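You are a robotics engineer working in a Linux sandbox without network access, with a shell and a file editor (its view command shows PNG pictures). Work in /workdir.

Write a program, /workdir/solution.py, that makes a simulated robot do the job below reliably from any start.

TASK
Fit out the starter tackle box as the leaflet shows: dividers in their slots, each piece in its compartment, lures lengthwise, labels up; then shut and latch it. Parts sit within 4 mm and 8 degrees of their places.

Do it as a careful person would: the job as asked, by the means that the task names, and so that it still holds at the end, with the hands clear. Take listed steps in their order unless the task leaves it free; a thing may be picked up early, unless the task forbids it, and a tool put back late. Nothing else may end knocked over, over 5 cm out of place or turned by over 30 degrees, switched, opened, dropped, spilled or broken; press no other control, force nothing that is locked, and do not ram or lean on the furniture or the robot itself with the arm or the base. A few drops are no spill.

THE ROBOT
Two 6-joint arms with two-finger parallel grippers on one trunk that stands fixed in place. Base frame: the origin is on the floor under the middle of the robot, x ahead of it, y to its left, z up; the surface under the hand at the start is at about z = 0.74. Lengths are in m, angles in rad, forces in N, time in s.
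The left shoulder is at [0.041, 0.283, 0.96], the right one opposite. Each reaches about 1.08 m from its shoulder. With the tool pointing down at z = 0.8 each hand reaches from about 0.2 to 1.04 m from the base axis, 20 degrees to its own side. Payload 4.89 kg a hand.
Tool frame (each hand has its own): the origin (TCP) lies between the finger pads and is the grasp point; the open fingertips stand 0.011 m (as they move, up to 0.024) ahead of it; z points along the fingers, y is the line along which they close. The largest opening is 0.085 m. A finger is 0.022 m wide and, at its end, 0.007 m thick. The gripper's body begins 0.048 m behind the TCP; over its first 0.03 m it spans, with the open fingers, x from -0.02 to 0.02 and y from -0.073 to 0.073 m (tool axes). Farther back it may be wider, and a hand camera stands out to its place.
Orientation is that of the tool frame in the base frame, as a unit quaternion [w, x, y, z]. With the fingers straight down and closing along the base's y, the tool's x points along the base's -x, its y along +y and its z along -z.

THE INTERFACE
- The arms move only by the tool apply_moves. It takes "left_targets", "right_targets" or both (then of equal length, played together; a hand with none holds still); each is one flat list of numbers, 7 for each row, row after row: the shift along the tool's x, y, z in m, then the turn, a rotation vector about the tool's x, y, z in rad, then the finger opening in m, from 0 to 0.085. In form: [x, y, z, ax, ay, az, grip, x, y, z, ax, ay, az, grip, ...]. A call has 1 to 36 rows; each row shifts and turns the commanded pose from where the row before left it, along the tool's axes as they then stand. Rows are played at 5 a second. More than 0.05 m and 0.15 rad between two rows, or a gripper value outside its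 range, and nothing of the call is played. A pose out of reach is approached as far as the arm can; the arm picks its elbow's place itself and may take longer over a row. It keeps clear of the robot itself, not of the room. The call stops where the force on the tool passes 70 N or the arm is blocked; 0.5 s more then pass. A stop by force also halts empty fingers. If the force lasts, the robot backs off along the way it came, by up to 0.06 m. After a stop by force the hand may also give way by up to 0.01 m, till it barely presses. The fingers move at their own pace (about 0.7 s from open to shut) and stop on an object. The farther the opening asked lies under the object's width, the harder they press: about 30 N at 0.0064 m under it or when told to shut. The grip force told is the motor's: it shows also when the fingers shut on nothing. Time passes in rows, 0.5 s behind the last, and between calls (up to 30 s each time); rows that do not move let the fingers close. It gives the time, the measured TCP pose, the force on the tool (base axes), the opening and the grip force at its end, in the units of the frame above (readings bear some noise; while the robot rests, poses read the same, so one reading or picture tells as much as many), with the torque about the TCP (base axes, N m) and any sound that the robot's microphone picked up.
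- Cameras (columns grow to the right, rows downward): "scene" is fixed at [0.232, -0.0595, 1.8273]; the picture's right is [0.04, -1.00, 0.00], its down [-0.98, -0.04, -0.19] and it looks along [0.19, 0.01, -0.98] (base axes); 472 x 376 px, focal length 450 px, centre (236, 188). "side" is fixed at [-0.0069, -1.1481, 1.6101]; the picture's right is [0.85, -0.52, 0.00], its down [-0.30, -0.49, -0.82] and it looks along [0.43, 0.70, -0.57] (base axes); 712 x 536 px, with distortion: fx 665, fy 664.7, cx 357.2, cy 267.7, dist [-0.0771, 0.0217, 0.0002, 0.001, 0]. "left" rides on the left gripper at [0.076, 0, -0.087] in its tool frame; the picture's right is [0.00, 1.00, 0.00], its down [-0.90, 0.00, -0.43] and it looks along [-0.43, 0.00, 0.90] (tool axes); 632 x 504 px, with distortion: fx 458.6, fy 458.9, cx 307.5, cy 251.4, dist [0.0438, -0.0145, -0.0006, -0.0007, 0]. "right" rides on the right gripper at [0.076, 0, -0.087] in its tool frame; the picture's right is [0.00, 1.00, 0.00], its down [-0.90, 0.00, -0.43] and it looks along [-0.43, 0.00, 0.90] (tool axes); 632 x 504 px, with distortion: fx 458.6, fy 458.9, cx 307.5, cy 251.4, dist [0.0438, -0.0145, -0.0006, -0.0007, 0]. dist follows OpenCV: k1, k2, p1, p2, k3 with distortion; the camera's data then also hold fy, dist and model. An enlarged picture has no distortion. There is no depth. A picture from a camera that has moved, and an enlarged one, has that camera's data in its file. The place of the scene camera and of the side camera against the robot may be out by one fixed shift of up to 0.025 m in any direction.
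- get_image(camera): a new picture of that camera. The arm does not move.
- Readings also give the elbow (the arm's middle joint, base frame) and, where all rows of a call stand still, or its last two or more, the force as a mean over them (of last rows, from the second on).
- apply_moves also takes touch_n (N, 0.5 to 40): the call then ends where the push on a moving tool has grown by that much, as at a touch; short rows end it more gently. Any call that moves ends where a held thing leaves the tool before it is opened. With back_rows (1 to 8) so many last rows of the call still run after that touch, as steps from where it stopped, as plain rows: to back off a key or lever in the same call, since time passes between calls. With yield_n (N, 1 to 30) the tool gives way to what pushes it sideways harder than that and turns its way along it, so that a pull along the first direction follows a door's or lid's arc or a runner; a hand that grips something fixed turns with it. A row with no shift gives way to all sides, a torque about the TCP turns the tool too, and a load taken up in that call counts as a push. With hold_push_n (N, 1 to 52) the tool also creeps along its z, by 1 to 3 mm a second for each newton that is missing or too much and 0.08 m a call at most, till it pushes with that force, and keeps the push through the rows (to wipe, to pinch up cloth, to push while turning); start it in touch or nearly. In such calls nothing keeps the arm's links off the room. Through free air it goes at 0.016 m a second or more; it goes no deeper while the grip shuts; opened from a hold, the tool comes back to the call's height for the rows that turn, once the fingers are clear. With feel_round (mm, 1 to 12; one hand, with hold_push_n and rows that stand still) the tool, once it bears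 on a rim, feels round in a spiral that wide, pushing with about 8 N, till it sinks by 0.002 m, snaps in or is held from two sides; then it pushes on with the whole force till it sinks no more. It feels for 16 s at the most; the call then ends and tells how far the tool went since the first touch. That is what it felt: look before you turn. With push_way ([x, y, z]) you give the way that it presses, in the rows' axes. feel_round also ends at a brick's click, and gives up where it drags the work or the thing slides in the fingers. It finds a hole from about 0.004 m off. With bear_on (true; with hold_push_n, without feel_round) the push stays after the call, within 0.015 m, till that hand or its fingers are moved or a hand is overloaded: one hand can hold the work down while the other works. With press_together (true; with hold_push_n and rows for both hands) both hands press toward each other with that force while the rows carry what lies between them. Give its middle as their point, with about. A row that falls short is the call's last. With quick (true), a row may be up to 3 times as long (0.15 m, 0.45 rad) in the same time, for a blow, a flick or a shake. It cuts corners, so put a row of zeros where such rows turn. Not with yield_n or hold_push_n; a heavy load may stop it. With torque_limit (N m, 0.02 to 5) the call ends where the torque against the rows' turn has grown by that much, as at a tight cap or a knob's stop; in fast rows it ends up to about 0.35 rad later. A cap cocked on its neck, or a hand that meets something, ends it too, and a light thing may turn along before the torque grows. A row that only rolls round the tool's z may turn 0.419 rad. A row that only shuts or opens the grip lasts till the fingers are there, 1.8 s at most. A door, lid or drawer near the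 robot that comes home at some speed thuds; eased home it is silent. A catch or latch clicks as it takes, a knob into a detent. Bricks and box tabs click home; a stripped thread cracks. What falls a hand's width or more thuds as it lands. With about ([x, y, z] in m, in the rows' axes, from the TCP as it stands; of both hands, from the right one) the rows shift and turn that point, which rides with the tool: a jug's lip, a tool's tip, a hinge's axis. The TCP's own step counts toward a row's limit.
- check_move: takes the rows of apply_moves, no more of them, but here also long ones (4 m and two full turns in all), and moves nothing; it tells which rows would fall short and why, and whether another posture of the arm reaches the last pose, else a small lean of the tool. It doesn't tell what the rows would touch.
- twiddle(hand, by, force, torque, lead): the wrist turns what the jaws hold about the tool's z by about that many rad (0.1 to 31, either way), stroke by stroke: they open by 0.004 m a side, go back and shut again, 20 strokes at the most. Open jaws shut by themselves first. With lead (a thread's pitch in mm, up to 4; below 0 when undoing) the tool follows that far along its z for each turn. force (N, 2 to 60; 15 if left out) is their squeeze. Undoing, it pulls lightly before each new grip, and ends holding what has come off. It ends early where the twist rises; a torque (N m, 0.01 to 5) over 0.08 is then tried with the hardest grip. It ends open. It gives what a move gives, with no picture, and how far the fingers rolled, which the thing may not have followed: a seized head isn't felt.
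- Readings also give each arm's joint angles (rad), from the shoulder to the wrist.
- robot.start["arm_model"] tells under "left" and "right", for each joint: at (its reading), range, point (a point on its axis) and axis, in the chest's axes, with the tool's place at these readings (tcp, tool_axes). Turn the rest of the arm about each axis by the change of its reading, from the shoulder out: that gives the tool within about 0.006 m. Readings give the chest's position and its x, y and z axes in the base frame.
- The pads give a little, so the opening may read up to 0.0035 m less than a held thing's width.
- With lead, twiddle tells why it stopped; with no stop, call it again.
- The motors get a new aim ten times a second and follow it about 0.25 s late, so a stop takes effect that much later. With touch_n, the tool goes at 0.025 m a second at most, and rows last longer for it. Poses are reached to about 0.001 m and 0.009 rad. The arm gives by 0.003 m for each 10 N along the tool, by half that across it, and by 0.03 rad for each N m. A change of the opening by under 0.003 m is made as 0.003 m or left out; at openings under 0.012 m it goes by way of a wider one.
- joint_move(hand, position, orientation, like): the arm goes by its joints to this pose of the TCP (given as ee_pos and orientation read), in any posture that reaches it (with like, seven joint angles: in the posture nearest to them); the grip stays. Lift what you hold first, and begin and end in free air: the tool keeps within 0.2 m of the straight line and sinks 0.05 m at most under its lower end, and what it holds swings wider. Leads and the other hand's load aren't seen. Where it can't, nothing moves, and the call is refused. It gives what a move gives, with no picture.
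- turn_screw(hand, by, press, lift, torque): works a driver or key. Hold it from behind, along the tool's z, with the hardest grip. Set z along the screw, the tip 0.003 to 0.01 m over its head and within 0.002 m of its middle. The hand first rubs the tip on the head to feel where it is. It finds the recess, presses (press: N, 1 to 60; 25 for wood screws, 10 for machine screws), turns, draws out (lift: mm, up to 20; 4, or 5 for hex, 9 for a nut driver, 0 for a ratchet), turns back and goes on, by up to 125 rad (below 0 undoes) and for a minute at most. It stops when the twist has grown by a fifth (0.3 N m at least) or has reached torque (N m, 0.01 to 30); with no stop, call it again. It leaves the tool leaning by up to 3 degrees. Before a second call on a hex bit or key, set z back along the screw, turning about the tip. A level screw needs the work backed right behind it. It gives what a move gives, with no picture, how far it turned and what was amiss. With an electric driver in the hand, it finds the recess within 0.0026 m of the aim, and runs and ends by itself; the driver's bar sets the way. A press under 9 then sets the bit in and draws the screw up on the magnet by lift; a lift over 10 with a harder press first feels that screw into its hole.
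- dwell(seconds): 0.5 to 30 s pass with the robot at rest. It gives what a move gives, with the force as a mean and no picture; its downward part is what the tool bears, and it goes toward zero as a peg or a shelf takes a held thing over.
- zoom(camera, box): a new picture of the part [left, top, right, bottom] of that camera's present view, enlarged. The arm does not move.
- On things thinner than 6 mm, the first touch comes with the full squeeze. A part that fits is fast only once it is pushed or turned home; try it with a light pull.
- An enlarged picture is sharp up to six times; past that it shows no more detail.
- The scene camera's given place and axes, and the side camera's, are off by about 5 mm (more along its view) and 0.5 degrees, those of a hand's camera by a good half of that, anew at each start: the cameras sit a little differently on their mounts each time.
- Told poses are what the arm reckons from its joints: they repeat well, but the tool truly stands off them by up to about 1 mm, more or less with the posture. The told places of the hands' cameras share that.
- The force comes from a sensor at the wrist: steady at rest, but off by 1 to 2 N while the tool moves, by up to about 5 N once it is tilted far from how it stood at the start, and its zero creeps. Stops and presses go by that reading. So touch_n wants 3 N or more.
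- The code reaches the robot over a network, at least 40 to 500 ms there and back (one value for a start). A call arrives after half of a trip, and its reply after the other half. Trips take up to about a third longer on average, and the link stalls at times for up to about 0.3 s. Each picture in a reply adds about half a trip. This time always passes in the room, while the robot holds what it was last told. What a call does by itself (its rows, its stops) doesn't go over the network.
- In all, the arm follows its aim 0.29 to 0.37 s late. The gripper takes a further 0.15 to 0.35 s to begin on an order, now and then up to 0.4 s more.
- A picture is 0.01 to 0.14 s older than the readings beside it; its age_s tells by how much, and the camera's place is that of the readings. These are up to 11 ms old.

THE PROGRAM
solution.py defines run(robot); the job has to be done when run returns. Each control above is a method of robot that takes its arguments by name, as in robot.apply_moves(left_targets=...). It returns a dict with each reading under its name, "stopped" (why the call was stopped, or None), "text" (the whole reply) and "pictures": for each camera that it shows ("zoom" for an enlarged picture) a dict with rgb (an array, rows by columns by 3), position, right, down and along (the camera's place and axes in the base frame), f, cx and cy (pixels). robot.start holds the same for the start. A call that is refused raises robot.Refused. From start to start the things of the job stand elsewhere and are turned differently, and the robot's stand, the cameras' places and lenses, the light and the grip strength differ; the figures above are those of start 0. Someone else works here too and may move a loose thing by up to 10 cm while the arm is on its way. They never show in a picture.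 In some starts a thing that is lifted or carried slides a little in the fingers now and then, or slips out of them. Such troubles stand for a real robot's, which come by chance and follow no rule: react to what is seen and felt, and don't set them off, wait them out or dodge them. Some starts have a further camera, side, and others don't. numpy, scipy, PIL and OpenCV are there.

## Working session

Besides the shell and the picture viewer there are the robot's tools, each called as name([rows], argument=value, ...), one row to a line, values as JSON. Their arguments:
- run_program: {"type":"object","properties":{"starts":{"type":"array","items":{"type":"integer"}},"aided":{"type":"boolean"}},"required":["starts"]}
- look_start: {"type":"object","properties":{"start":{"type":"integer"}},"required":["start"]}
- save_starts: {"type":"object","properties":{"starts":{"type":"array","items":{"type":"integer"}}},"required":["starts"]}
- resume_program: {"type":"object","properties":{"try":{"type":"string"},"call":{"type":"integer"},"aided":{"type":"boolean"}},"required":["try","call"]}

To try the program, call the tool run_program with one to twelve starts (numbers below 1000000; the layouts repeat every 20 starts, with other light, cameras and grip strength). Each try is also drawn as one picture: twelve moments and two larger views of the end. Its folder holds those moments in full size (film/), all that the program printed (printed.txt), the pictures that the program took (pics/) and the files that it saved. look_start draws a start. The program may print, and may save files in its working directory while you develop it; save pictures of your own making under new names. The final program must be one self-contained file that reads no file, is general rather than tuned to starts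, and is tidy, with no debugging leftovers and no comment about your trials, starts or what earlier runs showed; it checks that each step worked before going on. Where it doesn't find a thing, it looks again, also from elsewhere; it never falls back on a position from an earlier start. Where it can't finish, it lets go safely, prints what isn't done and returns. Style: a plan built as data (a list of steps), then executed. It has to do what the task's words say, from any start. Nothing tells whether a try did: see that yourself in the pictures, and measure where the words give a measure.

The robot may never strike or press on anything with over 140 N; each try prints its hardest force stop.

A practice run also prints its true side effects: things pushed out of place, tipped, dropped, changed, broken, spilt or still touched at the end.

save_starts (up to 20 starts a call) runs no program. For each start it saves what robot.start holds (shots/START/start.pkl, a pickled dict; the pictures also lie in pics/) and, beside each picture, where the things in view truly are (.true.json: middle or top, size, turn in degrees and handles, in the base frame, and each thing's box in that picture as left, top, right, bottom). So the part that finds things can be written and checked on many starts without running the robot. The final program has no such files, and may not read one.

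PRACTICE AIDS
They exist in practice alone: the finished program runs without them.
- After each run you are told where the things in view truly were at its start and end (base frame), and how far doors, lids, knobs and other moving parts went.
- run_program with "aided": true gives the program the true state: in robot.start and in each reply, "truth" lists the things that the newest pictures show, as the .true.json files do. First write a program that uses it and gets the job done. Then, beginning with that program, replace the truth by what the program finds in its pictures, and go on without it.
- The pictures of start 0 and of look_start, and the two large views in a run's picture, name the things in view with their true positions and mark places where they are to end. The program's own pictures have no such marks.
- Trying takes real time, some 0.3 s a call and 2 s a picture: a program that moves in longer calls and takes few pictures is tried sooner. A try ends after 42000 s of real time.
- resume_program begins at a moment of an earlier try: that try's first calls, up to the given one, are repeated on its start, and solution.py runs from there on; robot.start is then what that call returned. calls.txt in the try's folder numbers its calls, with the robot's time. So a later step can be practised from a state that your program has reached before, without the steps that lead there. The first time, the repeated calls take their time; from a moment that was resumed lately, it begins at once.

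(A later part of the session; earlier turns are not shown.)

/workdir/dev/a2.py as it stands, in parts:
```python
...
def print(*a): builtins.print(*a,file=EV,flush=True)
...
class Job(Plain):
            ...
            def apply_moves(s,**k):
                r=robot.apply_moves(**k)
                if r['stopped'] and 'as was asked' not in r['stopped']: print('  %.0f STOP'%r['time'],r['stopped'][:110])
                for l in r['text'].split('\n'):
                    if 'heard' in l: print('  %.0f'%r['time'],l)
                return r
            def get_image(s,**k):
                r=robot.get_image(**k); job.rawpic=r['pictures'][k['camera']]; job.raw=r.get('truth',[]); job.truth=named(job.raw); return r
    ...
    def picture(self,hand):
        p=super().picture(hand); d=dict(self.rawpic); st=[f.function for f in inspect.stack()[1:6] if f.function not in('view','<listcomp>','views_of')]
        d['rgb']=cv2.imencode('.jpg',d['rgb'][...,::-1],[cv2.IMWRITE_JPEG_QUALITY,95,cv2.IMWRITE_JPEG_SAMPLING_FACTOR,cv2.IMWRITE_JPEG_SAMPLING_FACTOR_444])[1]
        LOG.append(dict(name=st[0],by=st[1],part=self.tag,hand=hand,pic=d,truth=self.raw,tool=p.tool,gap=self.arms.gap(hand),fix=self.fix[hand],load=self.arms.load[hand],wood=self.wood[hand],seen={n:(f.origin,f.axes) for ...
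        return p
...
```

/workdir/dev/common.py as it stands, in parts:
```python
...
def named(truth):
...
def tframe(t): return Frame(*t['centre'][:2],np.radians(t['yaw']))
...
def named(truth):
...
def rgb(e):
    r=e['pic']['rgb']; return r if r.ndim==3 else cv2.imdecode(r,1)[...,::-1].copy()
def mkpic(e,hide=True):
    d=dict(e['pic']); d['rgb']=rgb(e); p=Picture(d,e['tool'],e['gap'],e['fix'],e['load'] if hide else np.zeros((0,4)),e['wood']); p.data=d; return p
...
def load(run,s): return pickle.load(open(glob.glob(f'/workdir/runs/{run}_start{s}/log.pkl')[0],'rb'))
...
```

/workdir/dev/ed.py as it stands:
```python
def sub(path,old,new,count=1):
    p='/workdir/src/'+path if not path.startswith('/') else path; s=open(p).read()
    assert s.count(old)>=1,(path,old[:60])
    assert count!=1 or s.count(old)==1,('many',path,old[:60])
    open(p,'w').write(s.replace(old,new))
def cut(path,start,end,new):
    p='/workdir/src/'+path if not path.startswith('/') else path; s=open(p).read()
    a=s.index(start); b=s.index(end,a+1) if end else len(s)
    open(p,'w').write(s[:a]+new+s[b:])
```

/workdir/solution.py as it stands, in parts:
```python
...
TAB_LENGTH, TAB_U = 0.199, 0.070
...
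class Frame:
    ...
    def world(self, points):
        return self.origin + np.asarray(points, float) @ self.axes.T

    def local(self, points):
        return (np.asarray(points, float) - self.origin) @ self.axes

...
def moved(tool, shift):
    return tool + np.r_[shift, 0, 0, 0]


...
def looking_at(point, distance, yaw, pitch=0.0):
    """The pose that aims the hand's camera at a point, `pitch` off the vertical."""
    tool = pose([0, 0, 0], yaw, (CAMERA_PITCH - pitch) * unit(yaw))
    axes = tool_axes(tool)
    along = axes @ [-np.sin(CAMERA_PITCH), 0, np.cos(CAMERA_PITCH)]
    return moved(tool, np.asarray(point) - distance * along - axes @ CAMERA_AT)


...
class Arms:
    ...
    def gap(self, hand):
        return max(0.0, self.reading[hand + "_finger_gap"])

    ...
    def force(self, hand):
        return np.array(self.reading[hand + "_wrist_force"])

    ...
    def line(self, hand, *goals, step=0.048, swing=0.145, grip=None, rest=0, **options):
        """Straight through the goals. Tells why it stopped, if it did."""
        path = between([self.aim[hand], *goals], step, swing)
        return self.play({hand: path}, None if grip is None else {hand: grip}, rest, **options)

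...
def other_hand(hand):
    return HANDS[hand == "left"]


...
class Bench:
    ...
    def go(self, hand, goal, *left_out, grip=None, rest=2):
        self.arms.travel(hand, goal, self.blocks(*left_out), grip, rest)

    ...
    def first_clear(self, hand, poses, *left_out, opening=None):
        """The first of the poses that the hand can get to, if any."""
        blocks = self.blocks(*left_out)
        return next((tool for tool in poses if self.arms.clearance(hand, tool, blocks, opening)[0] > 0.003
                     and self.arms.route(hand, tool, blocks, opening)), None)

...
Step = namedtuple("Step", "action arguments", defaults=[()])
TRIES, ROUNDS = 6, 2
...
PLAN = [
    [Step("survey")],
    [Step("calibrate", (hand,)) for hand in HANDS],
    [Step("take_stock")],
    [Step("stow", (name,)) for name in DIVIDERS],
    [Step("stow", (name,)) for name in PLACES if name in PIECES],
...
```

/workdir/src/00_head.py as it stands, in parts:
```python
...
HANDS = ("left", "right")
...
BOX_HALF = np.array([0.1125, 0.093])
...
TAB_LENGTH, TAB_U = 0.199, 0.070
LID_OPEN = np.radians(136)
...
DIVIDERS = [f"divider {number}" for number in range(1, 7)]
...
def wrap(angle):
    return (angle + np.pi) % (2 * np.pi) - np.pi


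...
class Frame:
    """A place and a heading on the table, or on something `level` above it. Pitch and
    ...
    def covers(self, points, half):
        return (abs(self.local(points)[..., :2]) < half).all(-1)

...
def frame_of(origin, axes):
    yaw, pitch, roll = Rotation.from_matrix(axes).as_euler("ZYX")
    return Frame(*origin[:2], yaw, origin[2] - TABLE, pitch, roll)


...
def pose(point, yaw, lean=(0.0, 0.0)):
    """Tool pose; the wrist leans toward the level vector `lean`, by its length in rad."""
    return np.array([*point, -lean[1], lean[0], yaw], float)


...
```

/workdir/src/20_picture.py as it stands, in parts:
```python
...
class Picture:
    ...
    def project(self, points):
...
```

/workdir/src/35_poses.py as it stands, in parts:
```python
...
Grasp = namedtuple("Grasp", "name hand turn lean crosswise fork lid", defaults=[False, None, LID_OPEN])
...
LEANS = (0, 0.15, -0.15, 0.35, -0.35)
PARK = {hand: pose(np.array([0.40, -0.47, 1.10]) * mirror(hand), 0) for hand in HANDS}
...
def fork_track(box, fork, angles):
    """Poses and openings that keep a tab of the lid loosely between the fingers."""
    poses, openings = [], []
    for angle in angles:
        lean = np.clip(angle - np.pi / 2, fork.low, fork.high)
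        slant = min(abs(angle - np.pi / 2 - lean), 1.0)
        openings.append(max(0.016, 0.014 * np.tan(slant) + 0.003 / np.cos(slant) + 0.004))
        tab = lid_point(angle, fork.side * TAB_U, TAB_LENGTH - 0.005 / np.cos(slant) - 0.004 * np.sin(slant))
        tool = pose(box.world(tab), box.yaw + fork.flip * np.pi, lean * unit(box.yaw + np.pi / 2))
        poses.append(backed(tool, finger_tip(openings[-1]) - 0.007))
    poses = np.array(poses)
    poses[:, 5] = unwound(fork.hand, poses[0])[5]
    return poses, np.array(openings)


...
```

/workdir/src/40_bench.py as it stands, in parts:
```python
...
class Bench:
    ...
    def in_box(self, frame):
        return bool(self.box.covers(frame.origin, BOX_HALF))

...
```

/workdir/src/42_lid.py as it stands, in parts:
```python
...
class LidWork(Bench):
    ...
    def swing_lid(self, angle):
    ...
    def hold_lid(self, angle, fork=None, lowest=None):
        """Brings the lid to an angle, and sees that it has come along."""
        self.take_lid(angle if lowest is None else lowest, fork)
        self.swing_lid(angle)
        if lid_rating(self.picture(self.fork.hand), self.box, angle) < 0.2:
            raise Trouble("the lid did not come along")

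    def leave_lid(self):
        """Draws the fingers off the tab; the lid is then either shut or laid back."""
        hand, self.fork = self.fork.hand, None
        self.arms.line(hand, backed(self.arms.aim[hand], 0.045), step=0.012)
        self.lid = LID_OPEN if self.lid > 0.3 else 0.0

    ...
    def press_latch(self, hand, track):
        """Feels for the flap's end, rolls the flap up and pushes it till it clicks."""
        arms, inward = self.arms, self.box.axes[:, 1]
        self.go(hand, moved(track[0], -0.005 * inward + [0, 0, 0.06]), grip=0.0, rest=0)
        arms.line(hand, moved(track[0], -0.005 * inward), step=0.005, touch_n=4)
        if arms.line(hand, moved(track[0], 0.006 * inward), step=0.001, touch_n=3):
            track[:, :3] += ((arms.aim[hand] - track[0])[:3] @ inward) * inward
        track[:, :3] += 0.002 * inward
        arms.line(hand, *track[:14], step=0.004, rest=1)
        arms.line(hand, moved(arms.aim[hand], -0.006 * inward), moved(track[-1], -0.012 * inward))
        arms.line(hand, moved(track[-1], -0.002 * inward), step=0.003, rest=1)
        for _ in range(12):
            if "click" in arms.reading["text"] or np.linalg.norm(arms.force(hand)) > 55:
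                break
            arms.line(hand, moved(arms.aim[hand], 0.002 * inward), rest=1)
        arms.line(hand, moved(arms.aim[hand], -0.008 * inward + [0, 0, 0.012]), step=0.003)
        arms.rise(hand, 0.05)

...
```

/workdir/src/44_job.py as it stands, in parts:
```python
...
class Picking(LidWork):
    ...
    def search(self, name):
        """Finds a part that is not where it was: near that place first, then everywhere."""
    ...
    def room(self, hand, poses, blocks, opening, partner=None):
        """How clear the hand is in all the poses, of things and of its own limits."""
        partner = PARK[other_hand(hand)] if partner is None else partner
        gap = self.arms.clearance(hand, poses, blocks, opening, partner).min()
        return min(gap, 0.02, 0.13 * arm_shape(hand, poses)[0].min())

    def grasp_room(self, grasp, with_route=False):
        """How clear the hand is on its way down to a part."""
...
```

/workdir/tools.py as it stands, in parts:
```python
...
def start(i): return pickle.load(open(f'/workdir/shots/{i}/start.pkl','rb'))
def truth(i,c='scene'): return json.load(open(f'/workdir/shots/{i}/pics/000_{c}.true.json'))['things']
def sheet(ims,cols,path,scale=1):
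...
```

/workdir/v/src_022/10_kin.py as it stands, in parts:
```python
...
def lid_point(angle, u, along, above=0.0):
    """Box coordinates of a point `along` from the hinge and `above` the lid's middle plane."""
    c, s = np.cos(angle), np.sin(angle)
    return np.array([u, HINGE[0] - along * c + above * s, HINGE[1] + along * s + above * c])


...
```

```bash
cd /workdir && cut -c1-190 runs/025_start209/events.txt
```

```text
980 > latch
997.0 tcp [   0.8 -145.9   88.9] F [ 0.4 -0.1 -0.9] back [-0.8 -0.2  0.1] box [-0.5 -1.1 20. ] 0 [ 1.3 -1.2] [1.9 0.5]
1000.7 tcp [   0.4 -145.9   30. ] F [ 1.3  0.4 -0.6] back [-0.5 -0.3  0.1] box [-0.5 -1.1 20. ] 0 [ 1.3 -1.2] [1.9 0.5]
1003.5 tcp [   0.6 -140.8   29.8] F [ 1.2 -0.4 -0.9] back [-0.6  1.5  0. ] box [-0.2  0.2 20. ] 0 [ 1.3 -1.2] [ 1.  -0.1]
1007.8 tcp [  -0.2 -122.3   55.6] F [ 0.7 -1.5  0.2] back [-0.7  1.2  0.1] box [-1.  -0.3 20. ] 0 [ 2.1 -0.6] [1.9 0.5]
1009.5 tcp [   0.2 -127.    56.6] F [ 1.1  0.2 -1. ] back [-0.4  0.5  0.1] box [-1.  -0.3 20. ] 0 [ 2.1 -0.6] [1.9 0.5]
1011.8 tcp [  -0.4 -119.8   56.8] F [ 0.9 -9.2  0.3] back [-0.3  6.4  1.2] box [-1.2  1.9 20. ] 0 [ 2.7 -1.5] [1.9 0.5]
1013.5 tcp [  -0.5 -118.4   57.1] F [  1.5 -12.5   0. ] back [-0.8  9.3  1.8] box [-0.9  3.3 20. ] 0 [ 1.8 -2. ] [ 1.  -0.1]
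1015.3 tcp [  -0.5 -117.7   57.2] F [  1.  -14.7  -0.7] back [-0.6 11.8  2.5] box [-0.9  3.3 20. ] 0 [ 1.3 -1.2] [ 1.  -0.1]
1017.0 tcp [  -0.5 -116.5   57.3] F [  1.7 -17.1  -1.2] back [-0.5 13.6  3. ] box [-1.4  4.2 20. ] 0 [ 2.1 -0.6] [1.9 0.5]
1018.9 tcp [  -0.2 -115.3   57.3] F [  1.3 -19.8  -1.8] back [-0.5 16.9  3.9] box [-1.1  5.5 20. ] 0 [ 1.8 -2. ] [ 1.  -0.1]
  1020 heard: click
1020.5 tcp [  -0.5 -113.1   57.5] F [  1.2 -18.9  -2. ] back [-1.1 16.3  3.3] box [-1.1  5.5 20. ] 0 [ 1.8 -2. ] [ 1.  -0.1]
1022.9 tcp [  -0.7 -115.8   66.8] F [ 1.5 -5.4 -4. ] back [-0.7  6.5  0.1] box [-0.7  1.1 24. ] 3 [ 1.3 -1.2] [ 1.  -0.1]
1024.6 tcp [  -0.2 -114.1  118.2] F [ 1.5  0.2 -1.4] back [-0.1 -0.1  0. ] box [-1.  -0.3 20. ] 0 [-6.2 -2.3] [ 1.  -0.1]
The box is fitted out, shut and latched.
```

```bash
cd /workdir && python3 - <<'EOF'
exec(open('/workdir/dev/common.py').read())
L=load('024',200); print(named(L[-1]['truth'])['box'])
import re
for s in (200,201,204,205,206,207,208,209):
    ev=open(f'runs/024_start{s}/events.txt').read(); t0=float(re.search(r'(\d+) > shut lid',ev)[1]); t1=float(re.search(r'(\d+) > latch',ev)[1]); th=re.findall(r'(\d+) heard: thud',ev)
    print(s,th,[(l.split()[1]+l.split()[3][0]) for l in open(f'runs/024_start{s}/calls.txt') if l[0].isdigit() and t1-19<float(l.split()[1])<t1+.6])
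EOF
```

```text
{'name': 'starter tackle box', 'centre': [0.497, -0.096, 0.76], 'size': [0.225, 0.186, 0.04], 'yaw': -113.0, 'tilt': 0, 'foot_top_z': [0.74, 0.78]}
200 ['931'] ['918.7a', '923.6a', '923.7g', '927.1a', '931.2a', '932.7a', '936.5a', '936.5g']
201 ['1199'] ['1190.0a', '1190.4g', '1194.3a', '1198.7a', '1200.6a', '1204.6a', '1205.0g']
204 [] ['964.0a', '964.2g', '968.0a', '972.2a', '973.9a', '977.9a', '978.1g']
205 ['1105'] ['1092.3a', '1097.2a', '1097.3g', '1100.9a', '1105.0a', '1106.6a', '1110.3a', '1110.5g']
206 ['889'] ['876.2a', '881.1a', '881.2g', '884.6a', '888.7a', '890.1a', '893.8a', '893.9g']
207 ['837'] ['824.1a', '829.0a', '829.1g', '832.7a', '836.9a', '838.4a', '842.2a', '842.4g']
208 [] ['807.6a', '812.5a', '812.5g', '815.9a', '820.0a', '821.5a', '825.0a', '825.0g']
209 ['975'] ['961.4a', '966.5a', '966.7g', '970.5a', '974.8a', '976.5a', '980.4a']
```

```bash
cd /workdir && cat > v/e.py <<'EOF'
exec(open('/workdir/dev/ed.py').read())
sub('42_lid.py','''        arms.line(hand, moved(arms.aim[hand], -0.008 * inward + [0, 0, 0.012]), step=0.003)
''','''        # The fingers come clear before they rise, or they would lift the box and drop it.
        arms.line(hand, moved(track[-1], -0.012 * inward), step=0.002, rest=1)
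''')
EOF
python3 v/e.py; cat > dev/j2.py <<'EOF'
def _shut(self):
    self.hold_lid(1.0,lowest=0.0); self.swing_lid(0.2); h=self.fork.hand; o=other_hand(h); print(self.fork)
    tab=self.box.world([self.fork.side*TAB_U,-.1,.05]); a=self.arms
    for side in (self.fork.side,-self.fork.side):
        tool=self.first_clear(o,[looking_at(tab,d,self.box.yaw+(np.pi if side>0 else 0)+w,p) for p in (1.2,1.0,.8) for d in (.25,.35) for w in (0,.3,-.3)])
        if tool is not None: self.go(o,tool); break
    for ang in (.16,.12,.09,.06,.04,.025,.01):
        self.swing_lid(ang); self.picture(o); print(ang,'F',a.force(h)@self.box.axes,'gap %.1f'%(a.gap(h)*1e3),self.box.local(self.truth['box']['centre'])*1e3)
    self.leave_lid(); self.picture(o)
Job.shut_lid=_shut
PLAN[3:]=[[Step('shut_lid')]]; TRIES=ROUNDS=1
EOF
cat src/*.py dev/a2.py dev/j2.py > solution.py
```

```text
(no output)
```

run_program(starts=[206], aided=true)

```text
start 206: the program ran to its end; ended at 112 s after 64 calls; force stops 0; side effects: none; picture: runs/026_start206/film.png
truly, at the start (base frame, m): starter tackle box middle [0.516, -0.012, 0.76], turned 17.0 degrees; divider middle [0.594, 0.352, 0.762], turned -94.0 degrees; divider middle [0.592, 0.318, 0.762], turned -94.0 degrees; divider middle [0.59, 0.284, 0.762], turned -94.0 degrees; divider middle [0.588, 0.25, 0.762], turned -94.0 degrees; divider middle [0.586, 0.216, 0.762], turned -94.0 degrees; divider middle [0.584, 0.182, 0.762], turned -94.0 degrees; leader spool middle [0.425, 0.318, 0.749], turned 143.0 degrees; popper middle [0.432, -0.244, 0.749], turned 97.0 degrees; split shot tin middle [0.326, 0.099, 0.75], turned 137.0 degrees; bead jar middle [0.448, 0.169, 0.754], turned -31.0 degrees; bobber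 middle [0.696, -0.138, 0.756], turned -173.0 degrees; crankbait middle [0.675, -0.291, 0.748], turned 41.0 degrees; crankbait middle [0.341, -0.003, 0.748], turned -106.0 degrees; cannonball sinker middle [0.324, -0.216, 0.753], turned -46.0 degrees; hook tin middle [0.74, 0.112, 0.75], turned 159.0 degrees
truly, at the end (base frame, m): starter tackle box middle [0.515, -0.008, 0.76], turned 16.0 degrees; divider middle [0.594, 0.352, 0.762], turned -94.0 degrees; divider middle [0.592, 0.318, 0.762], turned -94.0 degrees; divider middle [0.59, 0.284, 0.762], turned -94.0 degrees; divider middle [0.588, 0.25, 0.762], turned -94.0 degrees; divider middle [0.586, 0.216, 0.762], turned -94.0 degrees; divider middle [0.584, 0.182, 0.762], turned -94.0 degrees; leader spool middle [0.425, 0.318, 0.749], turned 143.0 degrees; popper middle [0.432, -0.244, 0.749], turned 97.0 degrees; split shot tin middle [0.326, 0.099, 0.75], turned 137.0 degrees; bead jar middle [0.448, 0.169, 0.754], turned -31.0 degrees; bobber middle [0.696, -0.138, 0.756], turned -173.0 degrees; crankbait middle [0.675, -0.291, 0.748], turned 41.0 degrees; crankbait middle [0.341, -0.003, 0.748], turned -106.0 degrees; cannonball sinker middle [0.324, -0.216, 0.753], turned -46.0 degrees; hook tin middle [0.74, 0.112, 0.75], turned 159.0 degrees
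```

```bash
cd /workdir && cut -c1-150 runs/026_start206/events.txt | tail -14; python3 - <<'EOF'
exec(open('/workdir/dev/common.py').read())
L=load('026',206); ims=[]
for e in L[-8:]:
    p=mkpic(e); b=Frame(*e['box']); c=min((p.project(b.world([s*TAB_U,-.1,.055])) for s in(-1,1)),key=lambda q:np.linalg.norm(q-p.middle)).astype(int)
    ims.append(cv2.resize(rgb(e)[max(c[1]-70,0):c[1]+70,max(c[0]-90,0):c[0]+90],(450,350),interpolation=cv2.INTER_CUBIC))
tools.sheet(ims,4,'v/a.png',.85)
EOF
```

```text
11 > calibrate left
36 > calibrate right
57 > take stock
  seen 15 rack [589. 267.] bar None
57 > shut lid
Fork(hand='left', side=-1, flip=0, low=-0.78, high=0.3)
0.16 F [-0.7  2.3 -1.6] gap 16.5 [-0.6  2.1 20. ]
0.12 F [-1.2  2.9 -1.5] gap 19.1 [-0.3  3.1 20. ]
0.09 F [-1.2  2.2 -2.4] gap 19.1 [-0.3  3.1 20. ]
0.06 F [-1.   2.6 -1.6] gap 19.1 [-0.3  3.1 20. ]
0.04 F [-1.1  1.8 -1.8] gap 19.1 [-0.3  3.1 20. ]
0.025 F [-0.7  2.3 -1.4] gap 22.4 [-0.3  3.1 20. ]
0.01 F [-1.   2.  -1.5] gap 22.4 [-0.3  3.1 20. ]
The box is fitted out, shut and latched.
```

View /workdir/v/a.png

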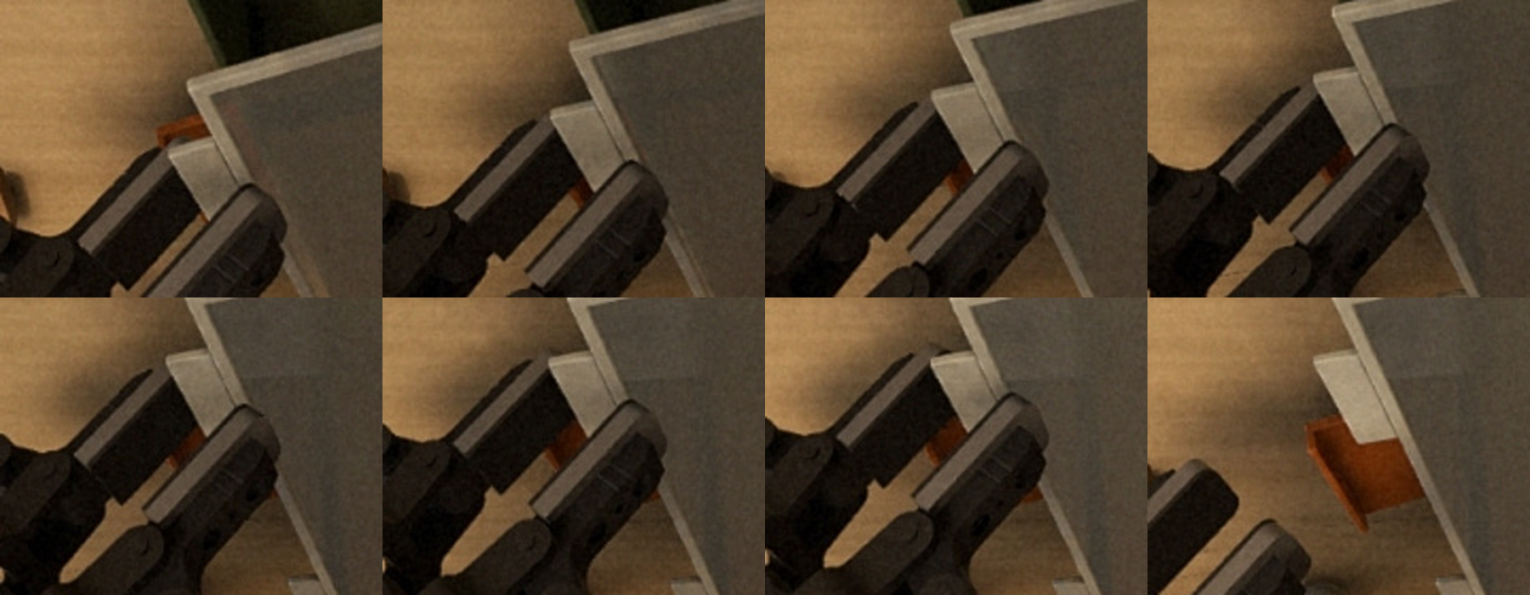

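```bash
cd /workdir && cat > v/e.py <<'EOF'
exec(open('/workdir/dev/ed.py').read())
cut('35_poses.py','    """Poses and openings that keep a tab','        tool = pose(box.world(tab)','''    """Poses and openings that keep a tab of the lid loosely between the fingers. The
    opening changes in jerks, so it stays the same while the lid comes home."""
    poses, openings = [], []
    for angle in angles:
        lean = np.clip(angle - np.pi / 2, fork.low, fork.high)
        slant, widest = (min(abs(value - np.pi / 2 - lean), 1.0) for value in (angle, angle * (angle > 0.35)))
        openings.append(max(0.016, 0.014 * np.tan(widest) + 0.003 / np.cos(widest) + 0.004))
        tab = lid_point(angle, fork.side * TAB_U, TAB_LENGTH - 0.005 / np.cos(slant) - 0.004 * np.sin(slant))
''')
EOF
python3 v/e.py; python3 - <<'EOF'
exec(open('/workdir/dev/common.py').read())
L=load('024',206); ims=[]
for e in L:
    if 140<e['time']<200:
        D=[t for t in e['truth'] if t['name']=='divider']; b=Frame(*e['box'])
        print(round(e['time']),e['name'],e['by'],e['hand'],b.local(e['tool'][:3])*1e3,np.degrees(e['tool'][3:]))
print([l.strip() for l in open('runs/024_start206/calls.txt') if l[0].isdigit() and 170<float(l.split()[1])<204])
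EOF
grep -n "stow divider [34]" -A4 runs/024_start206/events.txt | cut -c1-250 | head; ls runs/024_start206/film
```

```text
146 aim_at close_in left [198.7  276.51 118.3 ] [-0.   -0.11 -3.78]
159 check_box bring_over_place left [-54.99   0.77 140.9 ] [ -0.04  -0.25 -72.34]
189 check_box check_divider left [-57.    -1.86 134.8 ] [ -0.04  -0.25 -72.75]
['92 183.3 s apply_moves', '93 184.2 s apply_moves', '94 185.9 s apply_moves', '95 187.8 s apply_moves', '96 189.3 s apply_moves', '97 189.3 s get_image', '98 190.8 s apply_moves', '99 192.1 s apply_moves', '100 193.3 s apply_moves', '101 195.1 s apply_moves', '102 195.9 s apply_moves', '103 200.4 s apply_moves', '104 203.7 s apply_moves', '105 203.8 s get_image']
12:140 > stow divider 3
13-  140 pick left  lean 0 
14-  195 touch -0.2 
15-  196 STOP stopped in row 1 (left hand): the force on the tool passed its limit at 70 N (the readings are from after the 
16:196 > stow divider 4
17-  196 pick left  lean 0 60
18-  204 BOX True 3.2 look_at_box
19-  259 touch -0.4 
20-260 > stow divider 5
00_0s.png
01_35s.png
02_68s.png
03_108s.png
04_154s.png
05_231s.png
06_297s.png
07_410s.png
08_568s.png
09_740s.png
10_828s.png
11_930s.png
```

```bash
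cd /workdir && python3 - <<'EOF'
exec(open('/workdir/dev/common.py').read())
L=load('024',206); ims=[]
for e in L:
    if 150<e['time']<205:
        T=named(e['truth']); b=tframe(T['box']); print(round(e['time']),T['box']['centre'],T['box']['yaw'],[(b.local(t['centre'])*1e3,t['tilt']) for t in e['truth'] if t['name']=='divider' and b.covers(t['centre'],BOX_HALF)]); ims.append(rgb(e))
tools.sheet(ims,3,'v/a.png',.8)
EOF
sed -n 84,106p runs/024_start206/calls.txt | tr '\n' '|'; grep -i "force\|stop" runs/024_start206/printed.txt | head
```

```text
159 [0.517, -0.011, 0.76] 17.0 [(array([-55.91,  59.97,  21.  ]), 0), (array([54.15, 60.83, 21.  ]), 0), (array([-55.07,   1.15, 115.  ]), 0)]
189 [0.516, -0.012, 0.76] 17.0 [(array([-54.66,  60.63,  21.  ]), 0), (array([55.4 , 61.49, 21.  ]), 0), (array([-54.41,  -0.1 ,  21.  ]), 0)]
204 [0.519, -0.011, 0.76] 18.0 [(array([-54.86,  60.93,  21.  ]), 0), (array([55.51, 60.82, 21.  ]), 0), (array([-55.02,  -1.05,  21.  ]), 0)]
84 149.2 s apply_moves|85 150.6 s apply_moves|86 152.1 s apply_moves|87 153.6 s apply_moves|88 159.2 s apply_moves|89 159.3 s get_image|90 161.1 s apply_moves|91 163.5 s apply_moves|92 183.3 s apply_moves|93 184.2 s apply_moves|94 185.9 s apply_moves|95 187.8 s apply_moves|96 189.3 s apply_moves|97 189.3 s get_image|98 190.8 s apply_moves|99 192.1 s apply_moves|100 193.3 s apply_moves|101 195.1 s apply_moves|102 195.9 s apply_moves|103 200.4 s apply_moves|104 203.7 s apply_moves|105 203.8 s get_image|106 206.3 s apply_moves|
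```

View /workdir/v/a.png

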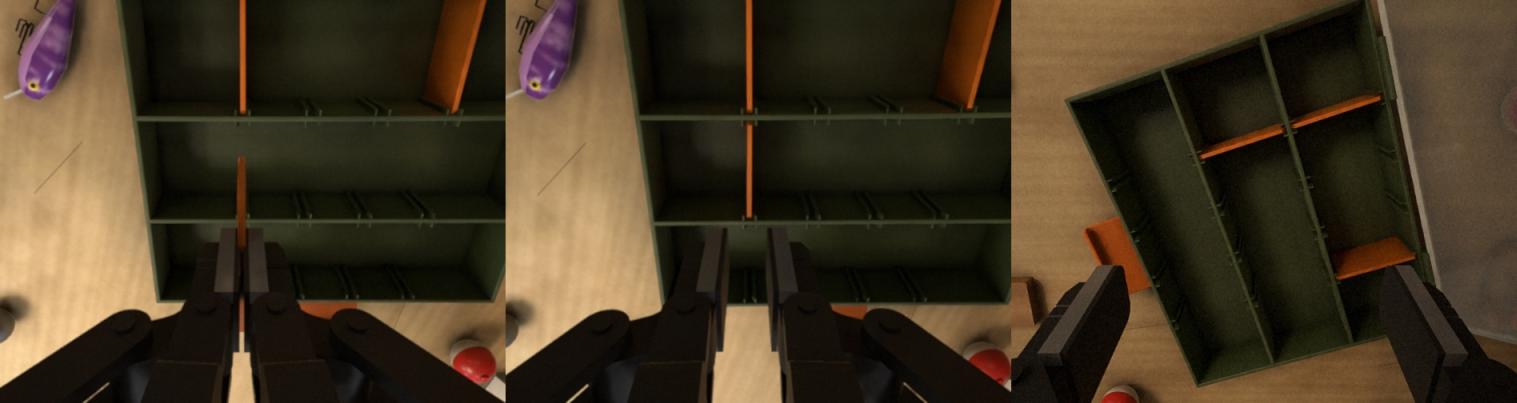

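```bash
cd /workdir && cat > solution.py <<'EOF'
def run(robot):
    def show(r): print(r['time'],r['left_ee_pos'],r['left_wrist_force'],r['left_finger_gap'],r['left_finger_force'],r['left_joint angles'],r['stopped'])
    show(robot.start); print(robot.start['text'][:600])
    r=robot.apply_moves(left_targets=[0,0,-.04,0,0,0,0]); show(r); print(r['text'][:700])
    robot.get_image(camera='left')
EOF
```

```text
(no output)
```

resume_program(try="024_start206", call=101, aided=true)

```text
start 206: the program ran to its end; ended at 196 s after 2 calls; force stops 1, the hardest at 70 N; side effects: none; picture: runs/027_start206/film.png
truly, at the start (base frame, m): starter tackle box middle [0.516, -0.012, 0.76], turned 17.0 degrees; divider middle [0.594, 0.352, 0.762], turned -94.0 degrees; divider middle [0.592, 0.318, 0.762], turned -94.0 degrees; divider middle [0.59, 0.284, 0.762], turned -94.0 degrees; divider middle [0.588, 0.25, 0.762], turned -94.0 degrees; divider middle [0.586, 0.216, 0.762], turned -94.0 degrees; divider middle [0.584, 0.182, 0.762], turned -94.0 degrees; leader spool middle [0.425, 0.318, 0.749], turned 143.0 degrees; popper middle [0.432, -0.244, 0.749], turned 97.0 degrees; split shot tin middle [0.326, 0.099, 0.75], turned 137.0 degrees; bead jar middle [0.448, 0.169, 0.754], turned -31.0 degrees; bobber middle [0.696, -0.138, 0.756], turned -173.0 degrees; crankbait middle [0.675, -0.291, 0.748], turned 41.0 degrees; crankbait middle [0.341, -0.003, 0.748], turned -106.0 degrees; cannonball sinker middle [0.324, -0.216, 0.753], turned -46.0 degrees; hook tin middle [0.74, 0.112, 0.75], turned 159.0 degrees
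truly, at the end (base frame, m): starter tackle box middle [0.519, -0.011, 0.76], turned 18.0 degrees; divider middle [0.448, 0.03, 0.762], turned 18.0 degrees; divider middle [0.553, 0.064, 0.761], turned 18.0 degrees; divider middle [0.467, -0.029, 0.762], turned -162.0 degrees; divider middle [0.588, 0.25, 0.762], turned -94.0 degrees; divider middle [0.586, 0.216, 0.762], turned -94.0 degrees; divider middle [0.584, 0.182, 0.762], turned -94.0 degrees; leader spool middle [0.425, 0.318, 0.749], turned 143.0 degrees; popper middle [0.432, -0.244, 0.749], turned 97.0 degrees; split shot tin middle [0.326, 0.099, 0.75], turned 137.0 degrees; bead jar middle [0.448, 0.169, 0.754], turned -31.0 degrees; bobber middle [0.696, -0.138, 0.756], turned -173.0 degrees; crankbait middle [0.675, -0.291, 0.748], turned 41.0 degrees; crankbait middle [0.341, -0.003, 0.748], turned -106.0 degrees; cannonball sinker middle [0.324, -0.216, 0.753], turned -46.0 degrees; hook tin middle [0.74, 0.112, 0.75], turned 159.0 degrees
195.1 [0.4612, -0.0281, 0.8023] [0.0, 0.5, 1.3] 0.0 32.2 [0.618, 0.529, 0.0, 1.848, 2.381, 1.574, -0.644] stopped in row 6 (left hand): the force on the tool changed by as much as was asked; the commanded pose now lies on the row's line, as far along as the tool got
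time: 195.1
left_ee_pos: [0.4612, -0.0281, 0.8023]
left_orientation: [0.002, 0.59, 0.807, 0.001]
left_wrist_force: [0.0, 0.5, 1.3]
left_moment: [-0.09, 0.0, -0.02]
left_finger_gap: 0.0
left_finger_force: 32.2
left_joint angles: [0.618, 0.529, 0.0, 1.848, 2.381, 1.574, -0.644]
left_elbow: [0.2309, 0.2901, 1.3271]
right_ee_pos: [0.3994, -0.4701, 1.1008]
right_orientation: [0.0, 0.001, 1.0, 0.001]
right_wrist_force: [0.3, -0.4, -0.3]
right_moment: [0.07, 0.05, -0.02]
right_finger_gap: 0.0851
right_finger_force: 0.0
right_joint angles: [-0.548, -0.428, 0.0, 2.009, 1.58, 1.571, -0.546]
right_elbow:
195.9 [0.4608, -0.0282, 0.8028] [0.0, 0.4, 0.1] 0.0068 1.9 [0.62, 0.527, 0.0, 1.848, 2.381, 1.576, -0.642] stopped in row 1 (left hand): the force on the tool passed its limit at 70 N (the readings are from after the stop); the commanded pose is now the measured one
time: 195.9
left_ee_pos: [0.4608, -0.0282, 0.8028]
left_orientation: [0.002, 0.59, 0.807, 0.003]
left_wrist_force: [0.0, 0.4, 0.1]
left_moment: [-0.07, 0.01, -0.02]
left_finger_gap: 0.0068
left_finger_force: 1.9
left_joint angles: [0.62, 0.527, 0.0, 1.848, 2.381, 1.576, -0.642]
left_elbow: [0.23, 0.2901, 1.3271]
right_ee_pos: [0.3993, -0.4701, 1.1008]
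right_orientation: [0.0, 0.001, 1.0, 0.001]
right_wrist_force: [0.1, -0.4, -0.3]
right_moment: [0.06, 0.0, -0.01]
right_finger_gap: 0.0851
right_finger_force: 0.1
right_joint angles: [-0.548, -0.428, 0.0, 2.009, 1.58, 1.571, -0.546]
right_elbow: [-0.0871, -0.322, 1.3469]
left joints allow a turn about the tool's z of: [2.269, -3.665]
chest posi
```

```bash
cd /workdir && cat >> dev/common.py <<'EOF'
def state(run,s,e,L=None):
    class R: start=tools.start(0)
    job=Job(R()); room=pickle.load(open(glob.glob(f'/workdir/runs/{run}_start{s}/room.pkl')[0],'rb'))
    job.table=(Frame(*room['table'][0],0),room['table'][1]); job.leaflet=Frame(*room['leaflet']); job.box=Frame(*e['box'])
    job.seen={n:frame_of(*v) for n,v in e['seen'].items()}; job.arms.aim={h:PARK[h].copy() for h in HANDS}; job.lid=e['lid']
    if e.get('rack'): job.rack=Frame(*e['rack'])
    elif L: T0=named(L[0]['truth']); job.rack=Frame(*np.mean([T0[n]['centre'][:2] for n in DIVIDERS],0),np.radians(T0['divider 1']['yaw']))
    return job
EOF
cat > v/t.py <<'EOF'
exec(open('/workdir/dev/common.py').read())
for s,tt in ((203,600),(205,800)):
    L=load('024',s); ev=open(f'runs/024_start{s}/events.txt').read(); k=ev.index('no hand'); print(ev[k-260:k+40].replace('\n','|'))
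    t0=float([l for l in ev[k:].split('\n') if ' > ' in l][0].split()[0]); e=[x for x in L if x['time']>t0][0]; j=state('024',s,e,L); n='popper'; f=j.seen[n]
    print(s,'box',j.box.xy,np.degrees(j.box.yaw),'popper',j.box.local(f.origin)*1e3,np.degrees(wrap(f.yaw-j.box.yaw)),f.xy,np.degrees(f.yaw),'leaflet',j.leaflet.xy)
    print({m:np.round(j.box.local(g.origin)[:2]*1e3) for m,g in j.seen.items() if m!=n and np.linalg.norm(g.xy-f.xy)<.13 and not j.in_box(g)})
    for ang in (None,*np.radians([60,45,30])):
        for h in HANDS:
            forks=j.forks([other_hand(h)],ang)[:4] if ang else [None]; best=[]
            for fk,lean,tb in product(forks,LEANS,(0,np.pi)):
                g=Grasp(n,h,tb,lean,False,fk,ang or LID_OPEN); best.append((round(j.grasp_room(g)*1e3,1),lean,round(tb),fk and fk[1:]))
            print(ang and round(np.degrees(ang)),h,len(forks),sorted(best,key=lambda b:-b[0])[:2])
EOF
python3 v/t.py
```

```text
 |  409 touch 0.1 [-3.1 -2.1]|  RESULT bead jar [ 0.5 -0.1] yaw 131 tilt 0 boxerr [-0.3  0.1]|415 > stow hook tin|  415 pick left  lean 0 |  451 touch 0.2 [ 1.  -6.1]|  RESULT hook tin [-0.1  0.2] yaw 7 tilt 0 boxerr [-1.2 -0.4]|458 > stow popper|stow popper: no hand can take the popper|stow popper:
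203 box [ 0.59 -0.11] -137.44443772408079 popper [136.37 117.57   0.  ] -49.04983959544518 [ 0.57 -0.28] 173.50572268047404 leaflet [ 0.83 -0.47]
{'purple crankbait': array([258., 151.])}
None left 1 [(np.float64(-5.5), 0.35, 0, None), (np.float64(-5.5), -0.35, 3, None)]
None right 1 [(np.float64(-5.5), -0.35, 3, None), (np.float64(-6.1), -0.15, 3, None)]
60 left 4 [(np.float64(-43.2), 0.35, 0, (-1, 0, -0.78, 0.3)), (np.float64(-43.2), -0.35, 3, (-1, 0, -0.78, 0.3))]
60 right 0 []
45 left 4 [(np.float64(-41.8), 0.15, 3, (1, 1, -0.78, 0.3)), (np.float64(-41.8), -0.15, 0, (1, 1, -0.78, 0.3))]
45 right 0 []
30 left 4 [(np.float64(-41.8), 0.15, 3, (1, 1, -0.78, 0.3)), (np.float64(-41.8), -0.15, 0, (1, 1, -0.78, 0.3))]
30 right 0 []
e measured one|stow popper: the right hand did not get there: stopped in row 13 (right hand): the held thing left the tool; the commanded pose is now the measured one|stow popper: the popper has slipped out|  751 MISS popper 2|  755 MISS popper 2|stow popper: no hand can take the popper|stow popper:
205 box [ 0.65 -0.1 ] -11.095586729182646 popper [ -22.78 -180.14    0.  ] -70.95803100281758 [ 0.59 -0.27] -82.05361773200022 leaflet [ 0.85 -0.36]
{'green crankbait': array([ -66., -227.])}
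None left 1 [(np.float64(-3.4), 0.35, 3, None), (np.float64(-3.4), -0.35, 0, None)]
None right 1 [(np.float64(-3.4), 0.35, 3, None), (np.float64(-3.4), -0.35, 0, None)]
60 left 4 [(np.float64(-60.0), 0.15, 3, (-1, 0, -0.78, 0.0)), (np.float64(-60.0), -0.15, 0, (-1, 0, -0.78, 0.0))]
60 right 4 [(np.float64(-6.1), 0.15, 0, (-1, 0, -0.78, 0.3)), (np.float64(-6.1), -0.15, 3, (-1, 0, -0.78, 0.3))]
45 left 4 [(np.float64(-63.8), 0.35, 3, (-1, 0, -0.78, 0.0)), (np.float64(-63.8), -0.35, 0, (-1, 0, -0.78, 0.0))]
45 right 4 [(np.float64(-6.1), -0.15, 3, (-1, 0, -0.4, -0.3)), (np.float64(-6.8), 0.35, 0, (-1, 0, -0.5, -0.15))]
30 left 4 [(np.float64(-38.7), 0.35, 3, (1, 0, -0.65, -0.15)), (np.float64(-38.7), -0.35, 0, (1, 0, -0.65, -0.15))]
30 right 4 [(np.float64(-6.8), -0.35, 3, (-1, 0, -0.4, -0.3)), (np.float64(-16.9), 0.35, 0, (-1, 0, -0.4, -0.3))]
```

```bash
cd /workdir && grep -n -B3 -A8 "slipped out" runs/024_start202/events.txt | cut -c1-130 | head -14; python3 - <<'EOF'
exec(open('/workdir/dev/common.py').read())
L=load('024',202); E=[e for e in L if e['part']=='hook tin']; ims=[]
for e in E[:14]:
    t=named(e['truth'])['hook tin']; print(round(e['time']),e['name'],e['by'],t['centre'],t['tilt'],t['yaw'],t['foot_top_z'])
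for e in E[2:10]:
    p=mkpic(e); c=np.clip(p.project(named(e['truth'])['hook tin']['centre']).astype(int),100,[532,404]); ims.append(cv2.resize(rgb(e)[c[1]-100:c[1]+100,c[0]-100:c[0]+100],(380,380),interpolation=cv2.INTER_CUBIC))
tools.sheet(ims,4,'v/a.png',1)
EOF
```

```text
35-434 > stow hook tin
36-  434 pick left  lean 0 
37-  460 STOP stopped in row 5 (left hand): the held thing left the tool; the commanded pose is now the measured one
38:stow hook tin: the hook tin has slipped out
39-  462 MISS hook tin 1
40-  467 MISS hook tin 2
41-  475 MISS hook tin 2
42-  489 MISS hook tin 1
43-  497 MISS hook tin 2
44-  502 MISS hook tin 2
45-  526 MISS hook tin 1
46-  531 MISS hook tin 2
444 aim_at close_in [0.858, 0.213, 0.75] 0 55.0 [0.74, 0.76]
446 aim_at close_in [0.858, 0.213, 0.75] 0 55.0 [0.74, 0.76]
458 check_box bring_over_place [0.593, 0.052, 0.848] 0 53.0 [0.838, 0.858]
462 examine_piece examine [0.603, 0.053, 0.765] 90 60.0 [0.736, 0.794]
467 examine_piece examine [0.603, 0.053, 0.765] 90 60.0 [0.736, 0.794]
475 examine_piece examine [0.603, 0.053, 0.765] 90 60.0 [0.736, 0.794]
482 search stow [0.603, 0.053, 0.765] 90 60.0 [0.736, 0.794]
486 search stow [0.603, 0.053, 0.765] 90 60.0 [0.736, 0.794]
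489 examine_piece examine [0.603, 0.053, 0.765] 90 60.0 [0.736, 0.794]
497 examine_piece examine [0.603, 0.053, 0.765] 90 60.0 [0.736, 0.794]
502 examine_piece examine [0.603, 0.053, 0.765] 90 60.0 [0.736, 0.794]
508 views_of_table search [0.603, 0.053, 0.765] 90 60.0 [0.736, 0.794]
508 views_of_table search [0.603, 0.053, 0.765] 90 60.0 [0.736, 0.794]
511 views_of_table search [0.603, 0.053, 0.765] 90 60.0 [0.736, 0.794]
```

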